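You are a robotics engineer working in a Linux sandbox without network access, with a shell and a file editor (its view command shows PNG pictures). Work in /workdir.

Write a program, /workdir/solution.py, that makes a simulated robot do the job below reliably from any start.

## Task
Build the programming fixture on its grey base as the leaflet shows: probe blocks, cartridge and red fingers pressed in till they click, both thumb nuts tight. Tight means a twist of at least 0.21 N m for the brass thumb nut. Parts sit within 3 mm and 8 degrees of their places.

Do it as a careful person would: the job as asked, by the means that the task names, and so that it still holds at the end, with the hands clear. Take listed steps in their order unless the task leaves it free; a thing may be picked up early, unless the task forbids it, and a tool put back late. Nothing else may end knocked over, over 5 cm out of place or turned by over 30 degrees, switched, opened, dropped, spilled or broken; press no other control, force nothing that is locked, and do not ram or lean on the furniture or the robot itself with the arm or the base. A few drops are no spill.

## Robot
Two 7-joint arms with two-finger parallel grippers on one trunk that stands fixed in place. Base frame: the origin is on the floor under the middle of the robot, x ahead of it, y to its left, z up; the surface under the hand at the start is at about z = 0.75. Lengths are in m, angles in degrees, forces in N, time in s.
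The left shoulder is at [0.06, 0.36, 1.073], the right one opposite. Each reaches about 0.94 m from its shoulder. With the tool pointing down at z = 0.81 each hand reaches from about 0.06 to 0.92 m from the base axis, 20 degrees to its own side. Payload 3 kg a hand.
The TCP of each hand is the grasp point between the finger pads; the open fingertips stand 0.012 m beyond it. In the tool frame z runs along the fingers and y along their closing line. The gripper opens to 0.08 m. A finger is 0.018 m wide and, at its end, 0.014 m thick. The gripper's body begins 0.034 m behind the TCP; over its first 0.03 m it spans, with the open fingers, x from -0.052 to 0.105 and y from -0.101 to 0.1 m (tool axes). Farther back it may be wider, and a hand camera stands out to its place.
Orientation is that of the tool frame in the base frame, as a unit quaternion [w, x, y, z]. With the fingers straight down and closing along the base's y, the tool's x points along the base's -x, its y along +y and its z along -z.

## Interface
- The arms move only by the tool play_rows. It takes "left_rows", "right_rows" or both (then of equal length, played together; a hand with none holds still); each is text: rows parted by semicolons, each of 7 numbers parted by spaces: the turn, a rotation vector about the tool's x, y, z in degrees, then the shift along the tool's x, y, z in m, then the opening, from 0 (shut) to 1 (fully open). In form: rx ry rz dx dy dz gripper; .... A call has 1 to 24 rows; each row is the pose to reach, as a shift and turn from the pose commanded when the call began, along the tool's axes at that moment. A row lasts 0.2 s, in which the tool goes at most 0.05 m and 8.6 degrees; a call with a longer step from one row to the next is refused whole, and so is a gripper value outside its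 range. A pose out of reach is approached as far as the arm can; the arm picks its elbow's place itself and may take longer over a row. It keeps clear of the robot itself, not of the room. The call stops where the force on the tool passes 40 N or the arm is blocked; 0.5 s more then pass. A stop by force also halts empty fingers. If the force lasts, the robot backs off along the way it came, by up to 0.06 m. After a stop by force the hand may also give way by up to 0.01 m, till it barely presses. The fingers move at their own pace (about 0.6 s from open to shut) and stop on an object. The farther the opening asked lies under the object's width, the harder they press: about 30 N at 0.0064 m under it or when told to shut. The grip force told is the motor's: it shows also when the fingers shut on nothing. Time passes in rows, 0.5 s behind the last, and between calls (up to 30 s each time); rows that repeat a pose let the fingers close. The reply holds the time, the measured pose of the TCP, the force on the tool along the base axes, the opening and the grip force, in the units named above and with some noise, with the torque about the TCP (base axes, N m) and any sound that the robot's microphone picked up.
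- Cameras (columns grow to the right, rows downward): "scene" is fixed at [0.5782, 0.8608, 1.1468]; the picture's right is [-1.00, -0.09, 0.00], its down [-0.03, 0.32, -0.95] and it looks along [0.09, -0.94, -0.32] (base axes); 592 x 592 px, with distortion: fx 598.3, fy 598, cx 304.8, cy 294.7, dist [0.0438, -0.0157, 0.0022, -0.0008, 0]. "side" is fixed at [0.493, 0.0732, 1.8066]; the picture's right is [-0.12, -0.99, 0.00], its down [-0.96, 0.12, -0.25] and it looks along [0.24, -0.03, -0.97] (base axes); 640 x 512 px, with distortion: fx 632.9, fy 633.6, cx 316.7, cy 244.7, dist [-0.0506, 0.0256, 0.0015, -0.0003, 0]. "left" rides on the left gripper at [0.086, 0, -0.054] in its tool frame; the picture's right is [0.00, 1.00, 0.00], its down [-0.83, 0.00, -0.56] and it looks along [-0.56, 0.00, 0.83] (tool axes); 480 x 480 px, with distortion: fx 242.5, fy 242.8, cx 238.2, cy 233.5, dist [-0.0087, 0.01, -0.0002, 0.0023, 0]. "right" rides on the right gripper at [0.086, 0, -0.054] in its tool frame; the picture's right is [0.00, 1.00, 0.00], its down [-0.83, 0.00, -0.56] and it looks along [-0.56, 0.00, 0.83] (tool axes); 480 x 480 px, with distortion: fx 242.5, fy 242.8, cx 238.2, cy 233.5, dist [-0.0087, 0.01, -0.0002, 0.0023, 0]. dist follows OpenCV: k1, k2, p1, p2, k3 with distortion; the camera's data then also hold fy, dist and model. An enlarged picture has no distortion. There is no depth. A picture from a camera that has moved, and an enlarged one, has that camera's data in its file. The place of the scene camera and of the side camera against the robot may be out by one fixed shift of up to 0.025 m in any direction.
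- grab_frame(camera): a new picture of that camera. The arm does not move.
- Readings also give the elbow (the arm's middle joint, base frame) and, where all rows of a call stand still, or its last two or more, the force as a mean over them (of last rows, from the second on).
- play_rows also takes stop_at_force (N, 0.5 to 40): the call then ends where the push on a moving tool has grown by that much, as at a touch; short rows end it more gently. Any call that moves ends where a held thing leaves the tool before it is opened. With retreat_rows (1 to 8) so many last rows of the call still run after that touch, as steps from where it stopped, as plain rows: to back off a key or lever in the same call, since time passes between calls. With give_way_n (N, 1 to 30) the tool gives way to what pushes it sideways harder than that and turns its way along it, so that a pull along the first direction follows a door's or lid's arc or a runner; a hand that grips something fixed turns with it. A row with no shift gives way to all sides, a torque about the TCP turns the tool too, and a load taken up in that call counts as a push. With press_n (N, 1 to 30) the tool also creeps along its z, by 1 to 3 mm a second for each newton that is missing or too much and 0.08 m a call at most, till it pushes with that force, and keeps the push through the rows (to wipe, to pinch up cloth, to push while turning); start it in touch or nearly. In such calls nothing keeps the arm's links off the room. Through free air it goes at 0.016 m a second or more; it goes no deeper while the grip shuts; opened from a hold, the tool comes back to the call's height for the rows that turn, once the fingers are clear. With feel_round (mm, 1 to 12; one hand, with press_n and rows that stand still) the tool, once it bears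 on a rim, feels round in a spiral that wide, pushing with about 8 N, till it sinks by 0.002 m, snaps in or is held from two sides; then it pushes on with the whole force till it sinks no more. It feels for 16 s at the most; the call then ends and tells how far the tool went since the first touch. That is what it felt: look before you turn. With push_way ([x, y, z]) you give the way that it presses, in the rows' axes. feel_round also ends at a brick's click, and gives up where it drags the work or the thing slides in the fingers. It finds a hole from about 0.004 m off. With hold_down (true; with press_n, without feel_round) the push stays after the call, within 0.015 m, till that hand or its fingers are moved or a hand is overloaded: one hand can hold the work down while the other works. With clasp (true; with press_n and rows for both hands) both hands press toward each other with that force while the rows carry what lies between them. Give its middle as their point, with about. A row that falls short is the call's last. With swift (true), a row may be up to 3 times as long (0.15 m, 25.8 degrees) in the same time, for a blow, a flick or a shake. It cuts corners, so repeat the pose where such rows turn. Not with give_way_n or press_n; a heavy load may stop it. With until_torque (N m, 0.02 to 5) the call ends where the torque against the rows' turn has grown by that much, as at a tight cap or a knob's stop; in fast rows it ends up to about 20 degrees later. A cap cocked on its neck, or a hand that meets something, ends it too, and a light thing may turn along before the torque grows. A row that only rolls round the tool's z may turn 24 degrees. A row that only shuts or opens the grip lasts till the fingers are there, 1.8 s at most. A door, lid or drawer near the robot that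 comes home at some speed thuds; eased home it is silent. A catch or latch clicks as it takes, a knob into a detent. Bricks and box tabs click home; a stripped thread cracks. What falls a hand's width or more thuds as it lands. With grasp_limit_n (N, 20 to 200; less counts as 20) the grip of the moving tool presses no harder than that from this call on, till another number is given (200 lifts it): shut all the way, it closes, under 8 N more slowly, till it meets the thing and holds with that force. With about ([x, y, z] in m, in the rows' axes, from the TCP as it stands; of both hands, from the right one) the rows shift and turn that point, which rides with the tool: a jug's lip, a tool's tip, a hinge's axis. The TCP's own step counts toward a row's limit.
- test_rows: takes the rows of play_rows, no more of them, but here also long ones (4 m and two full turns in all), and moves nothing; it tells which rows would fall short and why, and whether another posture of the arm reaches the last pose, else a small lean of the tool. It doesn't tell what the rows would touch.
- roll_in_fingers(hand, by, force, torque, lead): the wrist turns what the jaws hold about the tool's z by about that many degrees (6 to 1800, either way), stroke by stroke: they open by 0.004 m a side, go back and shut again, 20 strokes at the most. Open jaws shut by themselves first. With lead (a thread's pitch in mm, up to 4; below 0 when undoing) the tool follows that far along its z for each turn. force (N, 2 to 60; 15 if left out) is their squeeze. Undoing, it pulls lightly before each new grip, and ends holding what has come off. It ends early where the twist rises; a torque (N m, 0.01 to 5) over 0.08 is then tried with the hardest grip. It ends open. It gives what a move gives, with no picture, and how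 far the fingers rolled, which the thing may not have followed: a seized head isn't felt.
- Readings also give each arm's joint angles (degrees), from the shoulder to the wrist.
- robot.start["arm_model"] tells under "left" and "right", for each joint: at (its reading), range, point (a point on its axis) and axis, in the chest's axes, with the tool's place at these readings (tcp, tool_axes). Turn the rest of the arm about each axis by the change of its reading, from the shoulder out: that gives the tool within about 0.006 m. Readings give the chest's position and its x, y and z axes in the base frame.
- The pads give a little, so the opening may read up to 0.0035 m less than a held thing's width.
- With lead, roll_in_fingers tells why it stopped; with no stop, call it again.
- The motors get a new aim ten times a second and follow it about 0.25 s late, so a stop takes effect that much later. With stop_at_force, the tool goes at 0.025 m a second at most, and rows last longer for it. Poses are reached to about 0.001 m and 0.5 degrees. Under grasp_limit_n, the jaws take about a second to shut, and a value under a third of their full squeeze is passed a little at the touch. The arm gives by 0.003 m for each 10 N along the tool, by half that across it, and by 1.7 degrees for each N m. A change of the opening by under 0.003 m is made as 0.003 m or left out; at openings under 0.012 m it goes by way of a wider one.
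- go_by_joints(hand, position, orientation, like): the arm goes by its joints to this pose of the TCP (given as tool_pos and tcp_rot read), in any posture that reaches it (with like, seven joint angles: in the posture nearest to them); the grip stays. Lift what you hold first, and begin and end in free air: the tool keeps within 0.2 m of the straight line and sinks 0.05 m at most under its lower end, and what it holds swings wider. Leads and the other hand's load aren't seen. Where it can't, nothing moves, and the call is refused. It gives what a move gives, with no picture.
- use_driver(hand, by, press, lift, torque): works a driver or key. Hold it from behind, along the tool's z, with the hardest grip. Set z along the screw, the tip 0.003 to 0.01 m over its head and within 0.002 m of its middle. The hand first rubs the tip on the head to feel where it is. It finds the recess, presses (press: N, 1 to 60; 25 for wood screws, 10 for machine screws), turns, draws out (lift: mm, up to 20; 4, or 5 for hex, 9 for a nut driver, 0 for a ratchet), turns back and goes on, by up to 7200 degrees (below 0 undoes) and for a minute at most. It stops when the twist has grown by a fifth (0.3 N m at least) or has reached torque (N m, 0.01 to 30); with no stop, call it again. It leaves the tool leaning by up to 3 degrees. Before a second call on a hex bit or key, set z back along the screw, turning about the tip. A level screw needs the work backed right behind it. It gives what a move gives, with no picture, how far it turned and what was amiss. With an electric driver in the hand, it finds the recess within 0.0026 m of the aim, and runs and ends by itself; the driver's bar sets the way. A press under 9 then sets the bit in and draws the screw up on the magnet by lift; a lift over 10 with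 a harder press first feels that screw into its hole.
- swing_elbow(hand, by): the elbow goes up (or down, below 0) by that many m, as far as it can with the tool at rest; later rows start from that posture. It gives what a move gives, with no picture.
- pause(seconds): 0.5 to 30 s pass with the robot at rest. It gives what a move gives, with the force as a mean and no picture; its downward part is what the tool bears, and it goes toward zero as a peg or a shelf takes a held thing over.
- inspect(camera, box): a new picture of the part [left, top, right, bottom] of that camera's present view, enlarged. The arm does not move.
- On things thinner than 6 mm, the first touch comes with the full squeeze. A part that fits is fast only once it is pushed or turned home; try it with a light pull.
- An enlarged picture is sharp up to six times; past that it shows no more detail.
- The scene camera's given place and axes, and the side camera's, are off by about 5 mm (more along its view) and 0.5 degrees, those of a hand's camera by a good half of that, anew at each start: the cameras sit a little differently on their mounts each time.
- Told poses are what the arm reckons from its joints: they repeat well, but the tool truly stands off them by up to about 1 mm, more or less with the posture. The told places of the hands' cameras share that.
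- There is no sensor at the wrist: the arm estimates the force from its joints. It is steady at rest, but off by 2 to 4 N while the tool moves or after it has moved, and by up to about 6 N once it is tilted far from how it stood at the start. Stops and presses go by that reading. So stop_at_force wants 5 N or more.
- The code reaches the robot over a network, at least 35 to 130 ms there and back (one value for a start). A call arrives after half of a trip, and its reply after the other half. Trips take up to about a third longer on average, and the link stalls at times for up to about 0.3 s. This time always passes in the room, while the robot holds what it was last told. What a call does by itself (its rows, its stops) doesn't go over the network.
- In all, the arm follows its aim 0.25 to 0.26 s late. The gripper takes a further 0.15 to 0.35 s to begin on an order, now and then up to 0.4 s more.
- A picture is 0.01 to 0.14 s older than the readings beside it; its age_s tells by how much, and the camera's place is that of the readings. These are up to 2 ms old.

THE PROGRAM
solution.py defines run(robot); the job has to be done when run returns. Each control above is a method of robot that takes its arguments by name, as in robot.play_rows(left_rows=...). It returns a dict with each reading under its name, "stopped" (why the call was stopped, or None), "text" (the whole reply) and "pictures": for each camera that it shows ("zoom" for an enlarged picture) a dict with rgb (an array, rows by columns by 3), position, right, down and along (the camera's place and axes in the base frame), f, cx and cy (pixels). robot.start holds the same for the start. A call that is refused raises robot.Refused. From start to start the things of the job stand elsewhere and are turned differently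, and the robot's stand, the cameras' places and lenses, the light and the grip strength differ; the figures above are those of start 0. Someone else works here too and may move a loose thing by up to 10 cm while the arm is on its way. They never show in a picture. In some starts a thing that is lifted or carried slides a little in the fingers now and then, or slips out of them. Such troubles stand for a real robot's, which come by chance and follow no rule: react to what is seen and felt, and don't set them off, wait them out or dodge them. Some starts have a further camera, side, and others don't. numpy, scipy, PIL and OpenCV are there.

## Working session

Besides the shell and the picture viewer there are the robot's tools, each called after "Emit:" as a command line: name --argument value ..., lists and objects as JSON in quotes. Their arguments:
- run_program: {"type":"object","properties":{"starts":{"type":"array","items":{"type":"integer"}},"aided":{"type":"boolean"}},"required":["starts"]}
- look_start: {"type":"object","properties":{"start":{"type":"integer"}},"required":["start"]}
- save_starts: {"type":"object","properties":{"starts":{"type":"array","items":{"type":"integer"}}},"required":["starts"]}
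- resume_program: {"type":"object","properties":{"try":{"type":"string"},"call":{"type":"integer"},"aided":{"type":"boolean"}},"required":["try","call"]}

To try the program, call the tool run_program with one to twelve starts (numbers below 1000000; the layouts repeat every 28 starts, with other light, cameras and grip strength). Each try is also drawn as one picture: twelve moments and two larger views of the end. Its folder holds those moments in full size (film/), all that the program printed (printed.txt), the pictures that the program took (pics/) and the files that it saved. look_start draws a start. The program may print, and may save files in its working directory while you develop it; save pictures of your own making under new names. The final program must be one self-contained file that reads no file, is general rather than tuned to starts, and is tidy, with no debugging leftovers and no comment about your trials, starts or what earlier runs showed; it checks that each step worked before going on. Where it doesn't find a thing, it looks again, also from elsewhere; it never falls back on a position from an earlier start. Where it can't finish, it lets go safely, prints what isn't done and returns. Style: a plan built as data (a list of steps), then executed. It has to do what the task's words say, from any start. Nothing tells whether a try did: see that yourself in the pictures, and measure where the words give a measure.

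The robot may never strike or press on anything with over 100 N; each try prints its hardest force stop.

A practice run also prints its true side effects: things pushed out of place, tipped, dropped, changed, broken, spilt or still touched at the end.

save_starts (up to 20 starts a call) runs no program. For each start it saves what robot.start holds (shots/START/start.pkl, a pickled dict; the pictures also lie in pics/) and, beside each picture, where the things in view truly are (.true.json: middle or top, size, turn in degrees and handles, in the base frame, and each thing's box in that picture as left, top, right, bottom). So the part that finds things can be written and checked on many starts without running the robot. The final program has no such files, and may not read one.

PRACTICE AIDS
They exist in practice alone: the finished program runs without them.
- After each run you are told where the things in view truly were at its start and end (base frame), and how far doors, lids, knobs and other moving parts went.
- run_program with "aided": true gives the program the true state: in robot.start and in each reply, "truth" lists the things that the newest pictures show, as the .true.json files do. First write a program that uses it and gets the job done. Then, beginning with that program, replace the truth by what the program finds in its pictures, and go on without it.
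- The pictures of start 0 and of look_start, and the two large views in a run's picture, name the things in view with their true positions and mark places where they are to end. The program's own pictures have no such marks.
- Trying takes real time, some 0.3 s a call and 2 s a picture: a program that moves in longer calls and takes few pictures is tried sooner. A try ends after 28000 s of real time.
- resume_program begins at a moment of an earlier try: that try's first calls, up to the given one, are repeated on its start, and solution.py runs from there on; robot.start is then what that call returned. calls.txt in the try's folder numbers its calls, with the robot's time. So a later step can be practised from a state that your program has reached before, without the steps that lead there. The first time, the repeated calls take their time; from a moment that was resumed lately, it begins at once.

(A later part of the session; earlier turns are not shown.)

```bash
cd /workdir && cat src/d_arm.py src/e_scene.py
```

```text
# ---------------------------------------------------------------- an arm

FULL_OPENING = 0.08
TOLD_MOUNT = pose((0.0862, 0, -0.054), turn(y=-34.23) @ turn(z=90))
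HAND = [
    Solid([(a * x, b * y, z) for x, y, z in ((19, 93, -34), (22, 101, -42), (30, 102, -100))
           for a in (-1, 1) for b in (-1, 1)]),
    box((-52, -26), (-18, 18), (-85, -43)),
    Solid([(x, y, z) for x, z in ((75, -60), (96, -45), (112, -68), (91, -83)) for y in (-15, 15)]),
    Solid([(x, y, z) for x, z in ((28, -86), (80, -64), (86, -76), (33, -98)) for y in (-8, 8)]),
    box((-48, 48), (-48, 48), (-210, -100)),
]
HAND_CORNERS = np.vstack([solid.corners for solid in HAND])


@functools.cache
def fingers_at(opening):
    solids = []
    for side in (-1, 1):
        inner = side * opening / MM / 2
        solids.append(box((-9, 9), (inner, inner + side * 14), (-6, 12)))
        solids.append(Solid([(a * x, inner + side * y, z) for a in (-1, 1) for x, y, z in (
            (9, 8, -6), (9, 15, -6), (11, 27, -24), (11, 27, -34), (11, 12, -34))]))
    return solids


def camera_axes(picture):
    return Rotation.from_matrix(np.c_[picture["right"], picture["down"], picture["along"]]).as_matrix()


def displacement(hinges, angles):
    """How a chain's end moves when it turns about its hinges, each a point and an axis."""
    return functools.reduce(np.matmul, [turned_about(point, turn(*axis * angle))
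                                        for (point, axis), angle in zip(hinges, angles)], np.eye(4))


class Arm:
    def __init__(self, robot, side):
        self.robot, self.side = robot, side
        self.outward = 1 if side == "left" else -1
        start = robot.start
        chest = pose(start["chest position"], np.transpose(start["chest axes"]))
        self.shoulder = apply(chest, (0.06, 0.36 * self.outward, 0))
        model = start["arm_model"][side]
        self.hinges = list(zip(apply(chest, model["point"]), np.array(model["axis"]) @ chest[:3, :3].T))
        self.first_joints = np.array(model["at"])
        self.joint_errors = np.zeros(7)
        self.anchor = np.eye(4)         # makes this arm agree with the other on where the base is
        self.mount = TOLD_MOUNT
        self.load = self.held = None    # the thing in the fingers, and its pose in the tool frame
        self.clicked = False
        self.read(start)
        self.grip = min(self.opening / FULL_OPENING, 1.0)

    def corrected(self, told, joints, errors):
        """Where the tool truly is if the joints' readings have these errors."""
        angles = joints - self.first_joints
        return displacement(self.hinges, angles + errors) @ inverse(displacement(self.hinges, angles)) @ told

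    def locate(self, position, axes):
        self.told = pose(position, axes)
        self.tool = self.anchor @ self.corrected(self.told, self.joints, self.joint_errors)

    def read(self, reply):
        self.joints = np.array(reply[f"{self.side}_joint angles"])
        w, *vector = reply[f"{self.side}_tcp_rot"]
        self.locate(reply[f"{self.side}_tool_pos"], Rotation.from_quat([*vector, w]).as_matrix())
        self.opening = reply[f"{self.side}_opening"]
        for sound in re.findall(r"\b(snap|click|pop)\b", reply["text"]):
            self.clicked = sound != "pop"
        return reply

    def wait(self):
        self.read(self.robot.pause(seconds=0.5))

    def bearing(self, position):
        return np.degrees(np.arctan2(*(position - self.shoulder)[1::-1]))

    def split(self, tool):
        """A tool pose's swing from upright, and its yaw within the wrist's range."""
        axis = np.cross(-UP, tool[:3, 2])
        swing = axis * np.degrees(np.arctan2(norm(axis), -tool[2, 2])) / max(norm(axis), 1e-9)
        centre = self.bearing(tool[:3, 3]) - 40 * self.outward
        return swing, centre + wrap(yaw_of(turn(*swing).T @ tool[:3, :3]) - centre)

    def slack(self, tool):
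        """How much farther the arm could stretch at a pose; below 0 where it cannot take it."""
        along = tool[:3, 2]
        span = tool[:3, 3] - 0.207 * along - self.shoulder
        across = span - (span @ along) * along
        twist = np.degrees(np.arctan2(-across @ tool[:3, 1], -across @ tool[:3, 0]))
        if abs(wrap(twist + 40 * self.outward)) > 145:
            return -1.0
        return 0.7194 - np.hypot(norm(across) - 0.088, span @ along)

    def play(self, rows, **options):
        text = ";".join(" ".join(f"{value:.5f}" for value in (*rotvec(row[:3, :3]), *row[:3, 3], self.grip))
                        for row in rows)
        return self.read(self.robot.play_rows(**{f"{self.side}_rows": text}, **options))

    def glide(self, goal, stride=0.035, **options):
        """Goes straight to a pose. Returns why it stopped early, if it did."""
        origin = self.tool
        (swing0, yaw0), (swing1, yaw1) = self.split(origin), self.split(goal)
        start, end = np.r_[origin[:3, 3], swing0, yaw0], np.r_[goal[:3, 3], swing1, yaw1]
        count = int(max(norm(end[:3] - start[:3]) / stride, (abs(yaw1 - yaw0) + norm(swing1 - swing0)) / 8)) + 1
        path = [pose(way[:3], turn(*way[3:6]) @ tool_axes(way[6])) for way in np.linspace(start, end, count + 1)]
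        for first in range(1, count + 1, 20):
            back = inverse(path[first - 1])
            stopped = self.play([back @ frame for frame in path[first:first + 20]], **options)["stopped"]
            if stopped:
                return stopped
        return None

    def move(self, goal, stride=0.035, **options):
        stopped = self.glide(goal, stride, **options)
        if stopped or norm((goal - self.tool)[:3, 3]) > 0.012:
            raise Trouble(f"the {self.side} arm stopped: {stopped or 'out of reach'}")

    @property
    def wound_up(self):
        """Whether the shoulder has swung far round, as it may when the hand passes close to the trunk."""
        return abs(self.joints[0]) > 85

    def unwind(self, position):
        self.read(self.robot.go_by_joints(hand=self.side, position=position.tolist(), orientation=[0, 0, 1, 0],
                                          like=[10 * self.outward, 20, 0, 100, 0, 60, 0]))

    def settle(self, goal, points=((0, 0, 0),), tolerance=0.3 * MM):
        """Nudges the tool, against the joints' friction, till points that ride with it are in place."""
        for attempt in range(10):
            errors = apply(goal, points) - apply(self.tool, points)
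            twist = rotvec(goal[:3, :3] @ self.tool[:3, :3].T)
            if norm(errors * [1, 1, 0.5]).max() < tolerance * (1 + attempt / 8) and norm(twist) < 0.6:
                return
            gain = 0.9 if norm(errors).max() > 1.5 * MM else 0.55
            if len(points) == 1 and norm(twist) < 0.45:
                twist = np.zeros(3)
            swing = turned_about(apply(self.tool, points).mean(axis=0), turn(*gain * twist))
            if self.glide(pose(gain * errors.mean(axis=0)) @ swing @ self.tool, stop_at_force=12):
                return

    def set_opening(self, opening, **options):
        self.grip = min(opening / FULL_OPENING, 1.0)
        return self.play([np.eye(4)] * 3, **options)

    def view(self, picture):
        self.locate(self.told[:3, 3], camera_axes(picture) @ TOLD_MOUNT[:3, :3].T)
        return View(picture, self.tool @ self.mount, [(self.tool, fingers_at(self.opening) + HAND[:1], 0.4 * MM)])

    def look(self):
        return self.view(self.robot.grab_frame(camera=self.side)["pictures"][self.side])

    def look_at(self, points, margin):
        """An enlarged view of the points, with a margin round them."""
        lens = View(self.robot.start["pictures"][self.side], self.tool @ self.mount)
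        pixels = lens.project(np.reshape(points, (-1, 3))).clip(0, lens.size)
        low, high = pixels.min(axis=0), pixels.max(axis=0)
        half = (high - low).max() / 2 + margin * lens.scale(np.reshape(points, (-1, 3)).mean(axis=0))
        half = int(np.clip(half, 40, lens.size.min() / 2 - 4))
        u, v = ((low + high) / 2).clip(half, lens.size - half).astype(int).tolist()
        reply = self.robot.inspect(camera=self.side, box=[u - half, v - half, u + half, v + half])
        return self.view(reply["pictures"]["zoom"])


# ---------------------------------------------------------------- what stands where

WORK_AREA = np.array([(0.46, -0.62), (0.98, 0.62)])
LEAFLET_X = 0.88    # what seems to lie on the table beyond this is printed on the leaflet
ON_PLANE = (0.01, 0.01, 10, 10, 10, 0.01)
NEAR_PLANE = (0.05, 0.05, 10, 5, 5, 1)
LYING = (12, 12, 12, 10, 10, 0.1)
ANYHOW = (12, 12, 12, 10, 10, 10)
PATCHES = sorted((np.array((x, y, 0)) * 0.05 for x in range(-3, 4) for y in range(-3, 4)), key=norm)[:29]


def in_work_area(points):
    return ((points[..., :2] > WORK_AREA[0]) & (points[..., :2] < WORK_AREA[1])).all(axis=-1)


def colour_mask(rgb, white, colour):
    hsv = cv2.cvtColor((rgb / white).astype(np.float32), cv2.COLOR_RGB2HSV)
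    hsv[..., 0] = wrap(hsv[..., 0] - 120) + 120
    low, high = np.transpose(colour)
    return ((hsv >= low) & (hsv <= high)).all(axis=-1)


def silhouette(view, thing):
    mask = np.zeros(view.rgb.shape[:2], np.uint8)
    for solid in thing.kind.shape.solids:
        pixels = view.project(apply(thing.frame, solid.corners)).round().astype(np.int32)
        cv2.fillConvexPoly(mask, cv2.convexHull(pixels), 1)
    return mask > 0


def contact_pixels(view, height):
    """The 24 gold contacts in the order of CONTACTS, or None unless all of them show."""
    gold = ndimage.gaussian_filter(view.rgb[..., 0] - view.rgb[..., 2], 0.6)
    gold -= np.median(gold)
    labels, count = ndimage.label(gold > np.maximum(35, 0.55 * ndimage.maximum_filter(gold, 9)))
    areas = np.bincount(labels.ravel())
    kept = [label for label in range(1, count + 1) if 8 < areas[label] < 500]
    if len(kept) < 24:
        return None
    pixels = np.array(ndimage.center_of_mass(gold.clip(min=0), ndimage.maximum_filter(labels, 3), kept))[:, ::-1]
    points = view.on_plane(pixels, height * UP)
    linked = np.linalg.matrix_power(norm(points[:, None] - points) < 5.5 * MM, 16)
    strips = [np.flatnonzero(row) for row in np.unique(linked, axis=0) if row.sum() == 8]
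    if len(strips) != 3:
        return None
    strips.sort(key=lambda strip: norm(np.ptp(points[strip], axis=0)))
    along = points @ np.cross(points[strips[2]].mean(axis=0) - points[np.ravel(strips)].mean(axis=0), UP)
    order = [group[np.argsort(along[group])] for group in (np.ravel(strips[:2]), strips[2])]
    return pixels[np.concatenate(order)]


@dataclass
class Sighting:
    """A view of the base's contacts, with the arm's readings."""
    view: View
    pixels: np.ndarray
    told: np.ndarray
    joints: np.ndarray

    def misses(self, tool, mount, base):
        local = apply(inverse(tool @ mount) @ base, CONTACTS)
        return (self.view.centre + self.view.focal * local[:, :2] / local[:, 2:] - self.pixels).ravel()

    def weights(self, base):
        """Weighs the misses, allowing for the pixels' noise and for the slight play of the whole hand."""
        plays = [pose(play[:3], turn(*play[3:])) for play in np.eye(7, 6, -1) * np.repeat([0.12 * MM, 0.02], 3)]
        misses = np.array([self.misses(self.told @ play, TOLD_MOUNT, base) for play in plays])
        slopes = misses[1:] - misses[0]
        return np.linalg.inv(np.linalg.cholesky(slopes.T @ slopes + 0.01 * np.eye(self.pixels.size)))


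def solve_arm(arm, sightings, table):
    """The camera's true mount, the joints' errors and the base's pose; None if the sightings disagree."""
    seen = sightings[0].view.on_plane(sightings[0].pixels, (table + CONTACTS[0, 2]) * UP)
    guess = pose((*seen[:16, :2].mean(axis=0), table), turn(z=np.degrees(np.arctan2(*(seen[15] - seen[0])[1::-1]))))
    weighed = [(sighting, sighting.weights(guess)) for sighting in sightings]
    spread = np.repeat([4 * MM, 0.3, 0.25, 50 * MM, 10], [3, 3, 7, 3, 1])

    def unpack(values):
        shift, swing, errors, place, (yaw,) = np.split(values * spread, [3, 6, 13, 16])
        return TOLD_MOUNT @ pose(shift, turn(*swing)), errors, guess @ pose(place, turn(z=yaw))

    def misses(values):
        mount, errors, base = unpack(values)
        return np.array([weights @ sighting.misses(arm.corrected(sighting.told, sighting.joints, errors), mount, base)
                         for sighting, weights in weighed])

    while len(weighed) >= 8:
        values = least_squares(lambda values: np.r_[values, misses(values).ravel()], np.zeros(17), max_nfev=6).x
        scatter = misses(values).std(axis=1)
        if scatter.max() < min(2.2 * np.median(scatter), 6):
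            return unpack(values)
        del weighed[scatter.argmax()]
    return None


class Scene:
    """The things found so far."""

    def __init__(self):
        self.table = 0.75
        self.things = []
        self.last_seen = None    # where a thing was before it went missing
        self.bumps = []          # where the fingers have met something unseen

    def all(self, kind):
        return [thing for thing in self.things if thing.kind is kind]

    def missing(self, kinds=KINDS):
        return [kind for kind in kinds if len(self.all(kind)) < kind.count]

    def forget(self, thing):
        self.last_seen = np.array((*thing.middle[:2], self.table + 0.03))
        self.things = [other for other in self.things if other is not thing]

    def cloud(self, without=None):
        clouds = [apply(thing.frame, thing.kind.shape.cloud) for thing in self.things if thing is not without]
        return np.vstack([np.zeros((0, 3)), *clouds, *self.bumps])

    def surroundings(self, thing):
        """The cloud of points on all other things, made finer close to this one."""
        others = [other for other in self.things if other is not thing]
        fine = np.vstack([apply(other.frame, other.kind.shape.fine_cloud) for other in others])
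        return np.vstack([self.cloud(thing), fine[norm(fine - thing.middle) < 0.04]])

    def look_at(self, arm, thing, margin, points=None):
        """An enlarged view of a thing that knows what else is in the way."""
        view = arm.look_at(apply(thing.frame, thing.kind.shape.corners) if points is None else points, margin)
        if arm.load:
            arm.load.frame = arm.tool @ arm.held
        view.blockers += [(other.frame, other.kind.shape.bulk, (0.5 if other is arm.load else -0.7) * MM)
                          for other in self.things if other is not thing
                          and norm(other.middle - thing.middle) < 0.06 + other.kind.shape.size.max() / 2
                          + thing.kind.shape.size.max() / 2]
        return view

    def floor_under(self, kind, point):
        """The height at which a thing of this kind would stand at a point."""
        floors = [self.table]
        for thing in self.things:
            if kind.widths and not thing.kind.small and thing.covers(point):
                top = thing.kind.shape.solids[0].corners[:, 2].max()
                floors.append(thing.frame[2, 3] + (RAIL_HEIGHT if thing.kind is TRAY and not kind.small else top))
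        return max(floors)

    def white(self, view):
        """The table's colour in a wide view."""
        pixels = np.mgrid[0:view.size[0]:8, 0:int(0.6 * view.size[1]):8].reshape(2, -1).T
        pixels = pixels[in_work_area(view.on_plane(pixels.astype(float), self.table * UP))]
        colours = view.rgb[pixels[:, 1], pixels[:, 0]]
        return np.median(colours[colours.min(axis=1) >= np.median(colours.min(axis=1))], axis=0)

    def spots(self, view, white, kind):
        """Places in a wide view where a thing of this kind may be, the likeliest first."""
        if kind.colour:
            mask = colour_mask(view.rgb, white, kind.colour)
            if not kind.widths:
                mask = ndimage.binary_fill_holes(ndimage.binary_opening(mask, iterations=kind is BASE and 3 or 1))
        else:
            blue = colour_mask(view.rgb, white, BLUE)
            mask = ndimage.binary_closing(blue, iterations=10) & ~blue
        for thing in self.things:
            if thing.kind.widths or not kind.widths:
                mask &= ~ndimage.binary_dilation(silhouette(view, thing), iterations=2)
        groups = ndimage.binary_closing(mask, iterations=25) | mask if kind is TRAY else mask
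        labels, count = ndimage.label(groups)
        found = []
        for label in np.flatnonzero(np.bincount(labels.ravel())[1:] >= 8) + 1:
            pixels = np.argwhere(labels == label)[:, ::-1].astype(float)
            lift = kind.shape.solids[0].corners[:, 2].mean() - kind.shank * MM
            point = view.on_plane(pixels.mean(axis=0), (self.table + 0.03 + lift) * UP)[0]
            floor = self.floor_under(kind, point)
            point = view.on_plane(pixels, (floor + lift) * UP)
            point = np.r_[cv2.minAreaRect(point[:, :2].astype(np.float32))[0], point[0, 2]]
            corners = point + kind.shape.solids[0].corners - kind.shape.solids[0].corners.mean(axis=0)
            ratio = len(pixels) / max(cv2.contourArea(cv2.convexHull(view.project(corners).astype(np.float32))), 1)
            if 0.25 < ratio < 2.6 and view.shows(point[None])[0]:
                found.append((abs(np.log(ratio)), point - lift * UP))
        return [point for _, point in sorted(found, key=lambda entry: entry[0])][:kind.count + 3]

    def candidates(self, view, white, kind):
        """Where to look for a thing more closely: each a point on the floor and a radius round it."""
        if kind is PIN:
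            holes = [(rack, (x, 0, 30)) for rack in self.all(RACK) for x in RACK_HOLES]
            holes += [(plate, (*hole, 6)) for plate in self.all(PLATE) if plate.step for hole in PIN_HOLES]
            points = [apply(holder.frame, MM * np.array(hole)) for holder, hole in holes]
        else:
            points = self.spots(view, white, kind)
        if self.last_seen is not None and not kind.small:
            points = [view.on_plane(view.project(point), (self.table + height) * UP)[0]
                      for point in points[:2] for height in (0.008, 0.035, 0.062, 0.09)]
        places = [(point, 0.008 + kind.shape.size.max() / 10) for point in points]
        if self.last_seen is not None and kind in (PIN, WHITE_SLEEVE, BLACK_SLEEVE):
            places += [(np.array((*point[:2], self.floor_under(kind, point))), 0.032)
                       for point in self.last_seen + PATCHES]
        return [(point, radius) for point, radius in places if view.shows(point[None] + 5 * MM * UP)[0]]

    def possible(self, thing):
        """Whether a thing may be where it seems: in the work area, and neither in print nor inside another."""
        point = apply(thing.frame, thing.kind.shape.solids[0].corners.mean(axis=0))
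        if thing.kind.widths:
            printed = point[0] > LEAFLET_X and self.floor_under(thing.kind, point) == self.table
            inside = any(other.holds(point) for other in self.things if other.kind.small or other.kind is BASE)
            if inside or point[2] < self.table or printed and self.last_seen is None:
                return False
        return in_work_area(point)

    def identify(self, arm, thing, point, radius):
        """Fits a thing to an enlarged view of a place, and returns the share of its edges that agree."""
        kind, shape = thing.kind, thing.kind.shape
        view = self.look_at(arm, thing, 1.25 * radius)
        yaws = np.arange(0, max(kind.period, 1), 6 if kind.small else 2) - kind.period / 2 - 90
        if self.last_seen is None:
            guess = match(view, shape, [pose(thing.frame[:3, 3], turn(z=yaw)) for yaw in yaws], radius)
            thing.frame, share = fit([view], shape, guess, ON_PLANE, reaches=(9, 6, 4, 3))
            return share
        floors = {point[2]} | {self.floor_under(kind, point + offset * radius / 0.06) for offset in PATCHES[:9]}
        thing.doubt, best = view, 0.0
        for floor in {round(floor / 0.01): floor for floor in floors}.values() if kind.small else [point[2]]:
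            spot = view.on_plane(view.project(point), floor * UP)[0]
            options = [([kind.resting(axes, spot) for axes in kind.tumbles()], 0.05)]
            if not kind.shank or any(other.covers(spot) for other in self.things if other.kind in (RACK, PLATE, BAR)):
                options.append(([pose(spot - kind.shank * MM * UP, turn(z=yaw)) for yaw in yaws], 0.0))
            for guesses, handicap in options:
                guess = match(view.unblocked(), shape, guesses, radius)
                frame, share = fit([view], shape, guess, LYING if handicap else ON_PLANE, reaches=(14, 9, 6, 4, 3))
                share = share * view.exposure(shape, frame) - handicap
                known = any(other.holds(view.on_plane(view.project(apply(frame, shape.middle)), other.middle)[0])
                            for other in self.all(kind))
                if share > best and not known and self.possible(Thing(kind, frame)):
                    thing.frame, best = frame, share
        return best

    def survey(self, arm, kinds=KINDS):
        """Looks for the things that are still missing, from where the arm is. Returns the doubtful ones."""
        wide = arm.look()
        white, doubtful = self.white(wide), []
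        for kind in self.missing(kinds):
            for point, radius in self.candidates(wide, white, kind):
                thing = Thing(kind, pose(point - kind.shank * MM * UP, turn(z=-90)))
                if not self.missing([kind]) or radius < 0.03 and not self.possible(thing):
                    continue
                share = self.identify(arm, thing, point, radius)
                if share > (0.45 if thing.doubt else 0.55) and self.possible(thing):
                    if not thing.doubt:
                        self.things.append(thing)
                        continue
                    doubtful.append((share, thing))
                    if sum(share > 0.85 for share, _ in doubtful) >= kind.count - len(self.all(kind)):
                        break
        return [thing for _, thing in sorted(doubtful, key=lambda entry: -entry[0])][:5]

    def merit(self, kind, frame, share, views):
        """How well a pose tells which way up a thing is: by its edges, its marks and its height."""
        marks = sum(view.detail(kind.shape, frame, line) for view in views for line in kind.marks)
        sunk = max(self.table - apply(frame, kind.shape.corners)[:, 2].min(), 0)
        return share + (marks + 40 * frame[2, 2]) / 1000 - 0.04 * sunk / MM

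    def verify(self, arm, thing):
        """Fits a doubtful thing to a second view from elsewhere, and returns how well the two bear it out."""
        shape, first = thing.kind.shape, thing.middle
        sight = first - thing.doubt.camera[:3, 3]
        guesses = [pose(sight * depth * MM / norm(sight)) @ thing.frame for depth in range(-36, 37, 4)]
        view = self.look_at(arm, thing, 3 * MM, [apply(guess, shape.corners) for guess in guesses[::18]])
        guess = match(view, shape, guesses, 3 * MM)
        second = apply(guess, shape.middle)
        guess = pose(triangulate([thing.doubt, view], [first, second]) - second) @ guess
        thing.frame, share = fit([thing.doubt, view], shape, guess, ANYHOW, reaches=(14, 9, 6, 4, 3))
        views = [thing.doubt, self.look_at(arm, thing, 9 * MM)]
        twin = thing.frame @ turned_about(shape.middle, turn(x=180 * thing.kind.small))
        middles = [apply(match(view, shape, [twin], 8 * MM), shape.middle) for view in views]
        twin = pose(triangulate(views, middles) - thing.middle) @ twin
        thing.frame, share = max((fit(views, shape, guess, ANYHOW) for guess in (thing.frame, twin)),
                                 key=lambda result: self.merit(thing.kind, *result, views))
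        if tilt_of(thing.frame) < (4 if thing.kind.small else 0.7):
            thing.frame = pose(thing.frame[:3, 3], turn(z=yaw_of(thing.frame)))
        return share * min(view.exposure(shape, thing.frame) for view in views)

    def admit(self, thing):
        if self.missing([thing.kind]) and self.possible(thing):
            self.things.append(thing)

    def measure(self, arm, thing, radius, earlier=()):
        """Measures a thing anew from close by. Returns the views used, or None if it isn't there."""
        view = self.look_at(arm, thing, radius + 2 * MM)
        shape = thing.kind.shape
        frame, share = fit([view], shape, match(view, shape, [thing.frame], radius), ON_PLANE)
        views = [view]
        if earlier:
            middle = apply(frame, shape.middle)
            crossing = triangulate([earlier[-1], view], [thing.middle, middle])
            both, agreement = fit([*earlier, view], shape, pose(crossing - middle) @ frame, NEAR_PLANE)
            if agreement > max(share - 0.15, 0.6):
                frame, share, views = both, agreement, [*earlier, view]
        if share < 0.45:
            return None
        thing.frame = frame
        return views
```

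```bash
cd /workdir && cat src/f_grips.py
```

```text
# ---------------------------------------------------------------- choosing grips

SPARE = 7 * MM    # how much wider than a part the fingers open


@dataclass
class Transfer:
    """One arm's way to take a thing and set it down elsewhere."""
    cost: float
    arm: Arm
    grasp: np.ndarray    # the tool's pose in the thing's frame
    width: float
    goal: np.ndarray     # the thing's pose at the end


def clearance(tool, opening, cloud, table):
    """The least distance from the hand to the points, the table and the leaflet behind the work."""
    fingertips = min(apply(tool, solid.corners)[:, 2].min() for solid in fingers_at(opening))
    if fingertips < table - MM:
        return 0.0
    local = apply(inverse(tool), cloud)
    beside = local[(cloud[:, 2] > fingertips - 0.8 * MM) & (norm(local) < 0.07)]
    corners = apply(tool, HAND_CORNERS)
    above = local[cloud[:, 2] > corners[:, 2].min() - 0.012]
    behind = max(tool[0, 3] + 0.04, 0.85) - (corners[:, 0] - 0.6 * (corners[:, 2] - table)).max()
    gaps = [solid.distance(beside) + 2 * MM for solid in fingers_at(opening)]
    gaps += [solid.distance(above) for solid in HAND]
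    return np.concatenate([*gaps, [behind, corners[:, 2].min() - table]]).min()


def reachable(arm, tool, cloud, table):
    return arm.slack(tool) > 2 * MM and clearance(tool, arm.opening + SPARE, cloud, table) > 1.5 * MM


def pose_cost(arm, tool, width, cloud, table):
    """How awkward a tool pose is; infinite where it is out of reach or hits something."""
    slack = arm.slack(tool)
    if slack < 6 * MM:
        return np.inf
    gap = clearance(tool, width + SPARE, cloud, table)
    if gap < 1.6 * MM:
        return np.inf
    twist = arm.split(tool)[1] - arm.bearing(tool[:3, 3])
    sight = apply(tool, np.linspace(TOLD_MOUNT[:3, 3], (0.03, 0, -0.01), 12))
    blocked = norm(cloud[cloud[:, 2] > sight[-1, 2] - 0.012, None] - sight).min(initial=1) < 0.012
    cramped = (max(10 - gap / MM, 0) / 3) ** 2 + 40 * (gap < 3 * MM)
    return (max(25 - slack / MM, 0) / 9) ** 2 + cramped + (twist / 90) ** 2 + 2 * blocked


def grasp_pose(yaw, lean, offset, fingertips):
    """The tool's pose in an upright part's frame, with the pads' lower halves on its axis."""
    axes = tool_axes(yaw, lean)
    position = turn(z=yaw) @ (offset * MM, 0, 0) - 7 * MM * axes[:, 2]
    position[2] = MM * (fingertips - 12 * axes[2, 2] + 8 * abs(axes[2, 0]))
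    return pose(position, axes)


def sides_of(kind):
    """The yaws in a part's frame from which it can be taken, grouped by its width between the fingers."""
    if kind.period:
        return [([90 * index + yaw for yaw in (0, 180)], width * MM) for index, width in enumerate(kind.widths)]
    return [(range(0, 360, 10), kind.widths[0] * MM)]


def near(cloud, point, kind):
    return cloud[norm(cloud[:, :2] - point[:2]) < 0.14 + max(kind.offsets) * MM]


def best_transfer(arm, kind, start, goal, cloud, table, upright=False, height=0.0):
    """The least awkward transfer between two poses, let go at a height over the second."""
    clouds = [near(cloud, frame[:3, 3], kind) for frame in (start, goal)]
    best = Transfer(np.inf, arm, None, 0.0, goal)
    depths = (kind.fingertips, max(kind.fingertips + 3, 1))
    for lean in [0] if upright else sorted(range(-32, 33, 4), key=abs):
        for (yaws, width), offset, fingertips in itertools.product(sides_of(kind), kind.offsets, depths):
            cost = (lean / 16) ** 2 + (offset / 40) ** 2 + 12 * (fingertips > kind.fingertips)
            if cost > best.cost:
                continue
            grasps = [grasp_pose(yaw, lean, offset, fingertips) for yaw in yaws]
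            taking = [pose_cost(arm, start @ grasp, width, clouds[0], table) for grasp in grasps]
            if cost + min(taking) > best.cost:
                continue
            setting = [pose_cost(arm, raised(goal @ grasp, height), width, clouds[1], table) for grasp in grasps]
            cost += min(taking) + min(setting)
            if cost < best.cost:
                grasp = grasps[np.argmin(taking)]
                best = Transfer(cost, arm, grasp, width, goal @ grasps[np.argmin(setting)] @ inverse(grasp))
    return best


def tumbled_grasps(thing):
    """Ways to take a fallen thing: their cost, the grasp, the width, and how the thing is set down.

    A thing that is only carried to a better place may be taken askew, off centre or shallow.
    """
    kind, up, corners = thing.kind, thing.frame[2, :3], thing.kind.shape.corners
    centre = kind.shape.solids[0].corners.mean(axis=0)
    yaws = range(0, 360, 180 // len(kind.widths)) if kind.period else np.degrees(np.arctan2(up[1], up[0])) + (0, 180)
    makeshifts = list(itertools.product(range(-90, 91, 15), (0, -5, 5, -7.5, 7.5), (0, 0.25, 0.42, 0.52)))
    for quarters, yaw, lean in itertools.product((0, 1, -1, 2), yaws, range(-48, 49, 6)):
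        square = tool_axes(yaw, lean + 90 * quarters)
        attitude = tool_axes(180 * (quarters < 0), lean) @ square.T
        for skew, offset, shallow in makeshifts if up @ attitude[2] > 0.85 else [(0, 0, 0)]:
            axes = turn(*skew * up) @ square
            if up @ axes[:, 2] > -0.63 or abs(up @ axes[:, 1]) > 0.45:
                continue
            pad = centre + offset * MM * np.cross(up, axes[:, 1])
            for way, margin in ((up, 0.9 * MM + shallow * np.ptp(corners @ up)),
                                (attitude[2], (0.9 if quarters else 1.4 + kind.shank / 2) * MM)):
                lowest = pad @ way - 9 * MM * abs(way @ axes[:, ::2]).sum()
                pad = pad + way * max((corners @ way).min() + margin - lowest, 0)
            if (offset or shallow) and abs((centre + 1.5 * MM * up - pad) @ axes).max() > 9 * MM:
                continue
            cost = 30 * abs(quarters) + (lean / 30) ** 2 + abs(skew) / 8 + abs(offset) / 2 + 40 * shallow
            yield cost, pose(pad - 3 * MM * axes[:, 2], axes), np.ptp(corners @ axes[:, 1]), attitude


def best_righting(arms, thing, holes, ledges, spots, cloud, table):
    """The least awkward transfer that stands a fallen thing up, or else lays it ready for that.

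    The hand turns a thing by a quarter from leaning back to leaning forward. Leaning forward
    dips its camera under the thing's foot, which is why that end of the turn is on a ledge.
    """
    kind, yaws = thing.kind, range(0, 360, 20)

    def awkwardness(place, yaw, lean):
        nearby, width = near(cloud, place, kind), max(kind.widths) * MM
        points = apply(pose(place, turn(z=yaw)), oblong(24, 12, 16) * MM)
        return sum(pose_cost(arms[0], pose(point, tool_axes(yaw, lean)), width, nearby, table) for point in points)

    def readiest(places, lean):
        return min(itertools.product(places, yaws), key=lambda option: awkwardness(*option, lean))

    standing = list(itertools.product(holes if kind.shank else ledges + spots[:6], yaws))
    lying = [readiest(spots, -48)] + ([readiest(ledges, 42)] if tilt_of(thing.frame) > 135 else [])
    best = Transfer(np.inf, arms[0], None, 0.0, thing.frame)
    around, grasps = near(cloud, thing.middle, kind), sorted(tumbled_grasps(thing), key=lambda option: option[0])
    for (cost, grasp, width, attitude), arm in itertools.product(grasps, arms):
        if cost < best.cost:
            cost += pose_cost(arm, thing.frame @ grasp, width, around, table)
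        upright = tilt_of(attitude) < 1
        for place, yaw in (standing if upright else lying) if cost < best.cost else []:
            goal = kind.resting(turn(z=yaw) @ attitude, place)
            tool = raised(goal @ grasp, kind.shank / 2 * MM * upright)
            total = cost + pose_cost(arm, tool, width, near(cloud, place, kind), table)
            if total < best.cost:
                best = Transfer(total, arm, grasp, width, goal)
    return best


def fingertip_poses(bearing):
    """Poses of the open hand in which one of its fingertips stands on the origin."""
    for yaw, lean, roll in itertools.product(range(-50, 51, 25), range(8, 57, 8), range(0, 360, 20)):
        axes = tool_axes(bearing + yaw, lean) @ turn(z=roll)
        for pad in fingers_at(FULL_OPENING)[::2]:
            tip = pad.corners[pad.corners[:, 2] > 0] @ axes.T
            yield pose(-np.r_[tip.mean(axis=0)[:2], tip[:, 2].min()], axes)


def best_shove(arm, thing, cloud, table):
    """Two tool poses between which a fingertip pushes a thing toward the arm and into the open."""
    body, starts = apply(thing.frame, thing.kind.shape.cloud), list(fingertip_poses(arm.bearing(thing.middle)))
    cloud, level = near(cloud, thing.middle, PLATE), thing.middle[2] - 2 * MM
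    walls, least, best = cloud[cloud[:, 2] > body[:, 2].min() + 7 * MM, :2], np.inf, None
    for stroke, heading in itertools.product((0.06, 0.03), range(0, 360, 15)):
        way = turn(z=heading)[0]
        track = thing.middle + np.linspace(0 * way, stroke * way, 6)
        room = norm(walls - track[:, None, :2]).min(axis=1, initial=0.04)
        worth = 3 * room - norm(track - arm.shoulder)
        if room.min() < min(room[0], 0.012) - 2 * MM or worth[-1] < worth[0] + 0.015:
            continue
        behind = (*(track[0] + way * (((body - track[0]) @ way).min() - 0.013))[:2], level)
        for start in starts:
            cost = 1000 * (worth[0] - worth[-1])
            for length, height in ((0, 0), (stroke, 0), (stroke / 2, 0), (0, 0.02), (stroke, 0.02)):
                if cost < least:
                    tool = pose(behind + length * way + height * UP) @ start
                    around = cloud if length else np.r_[cloud, body]
                    cost += pose_cost(arm, tool, FULL_OPENING - SPARE, around, table) / 5
            if cost < least:
                least, best = cost, [pose(behind + length * way) @ start for length in (0, stroke)]
    return best
```

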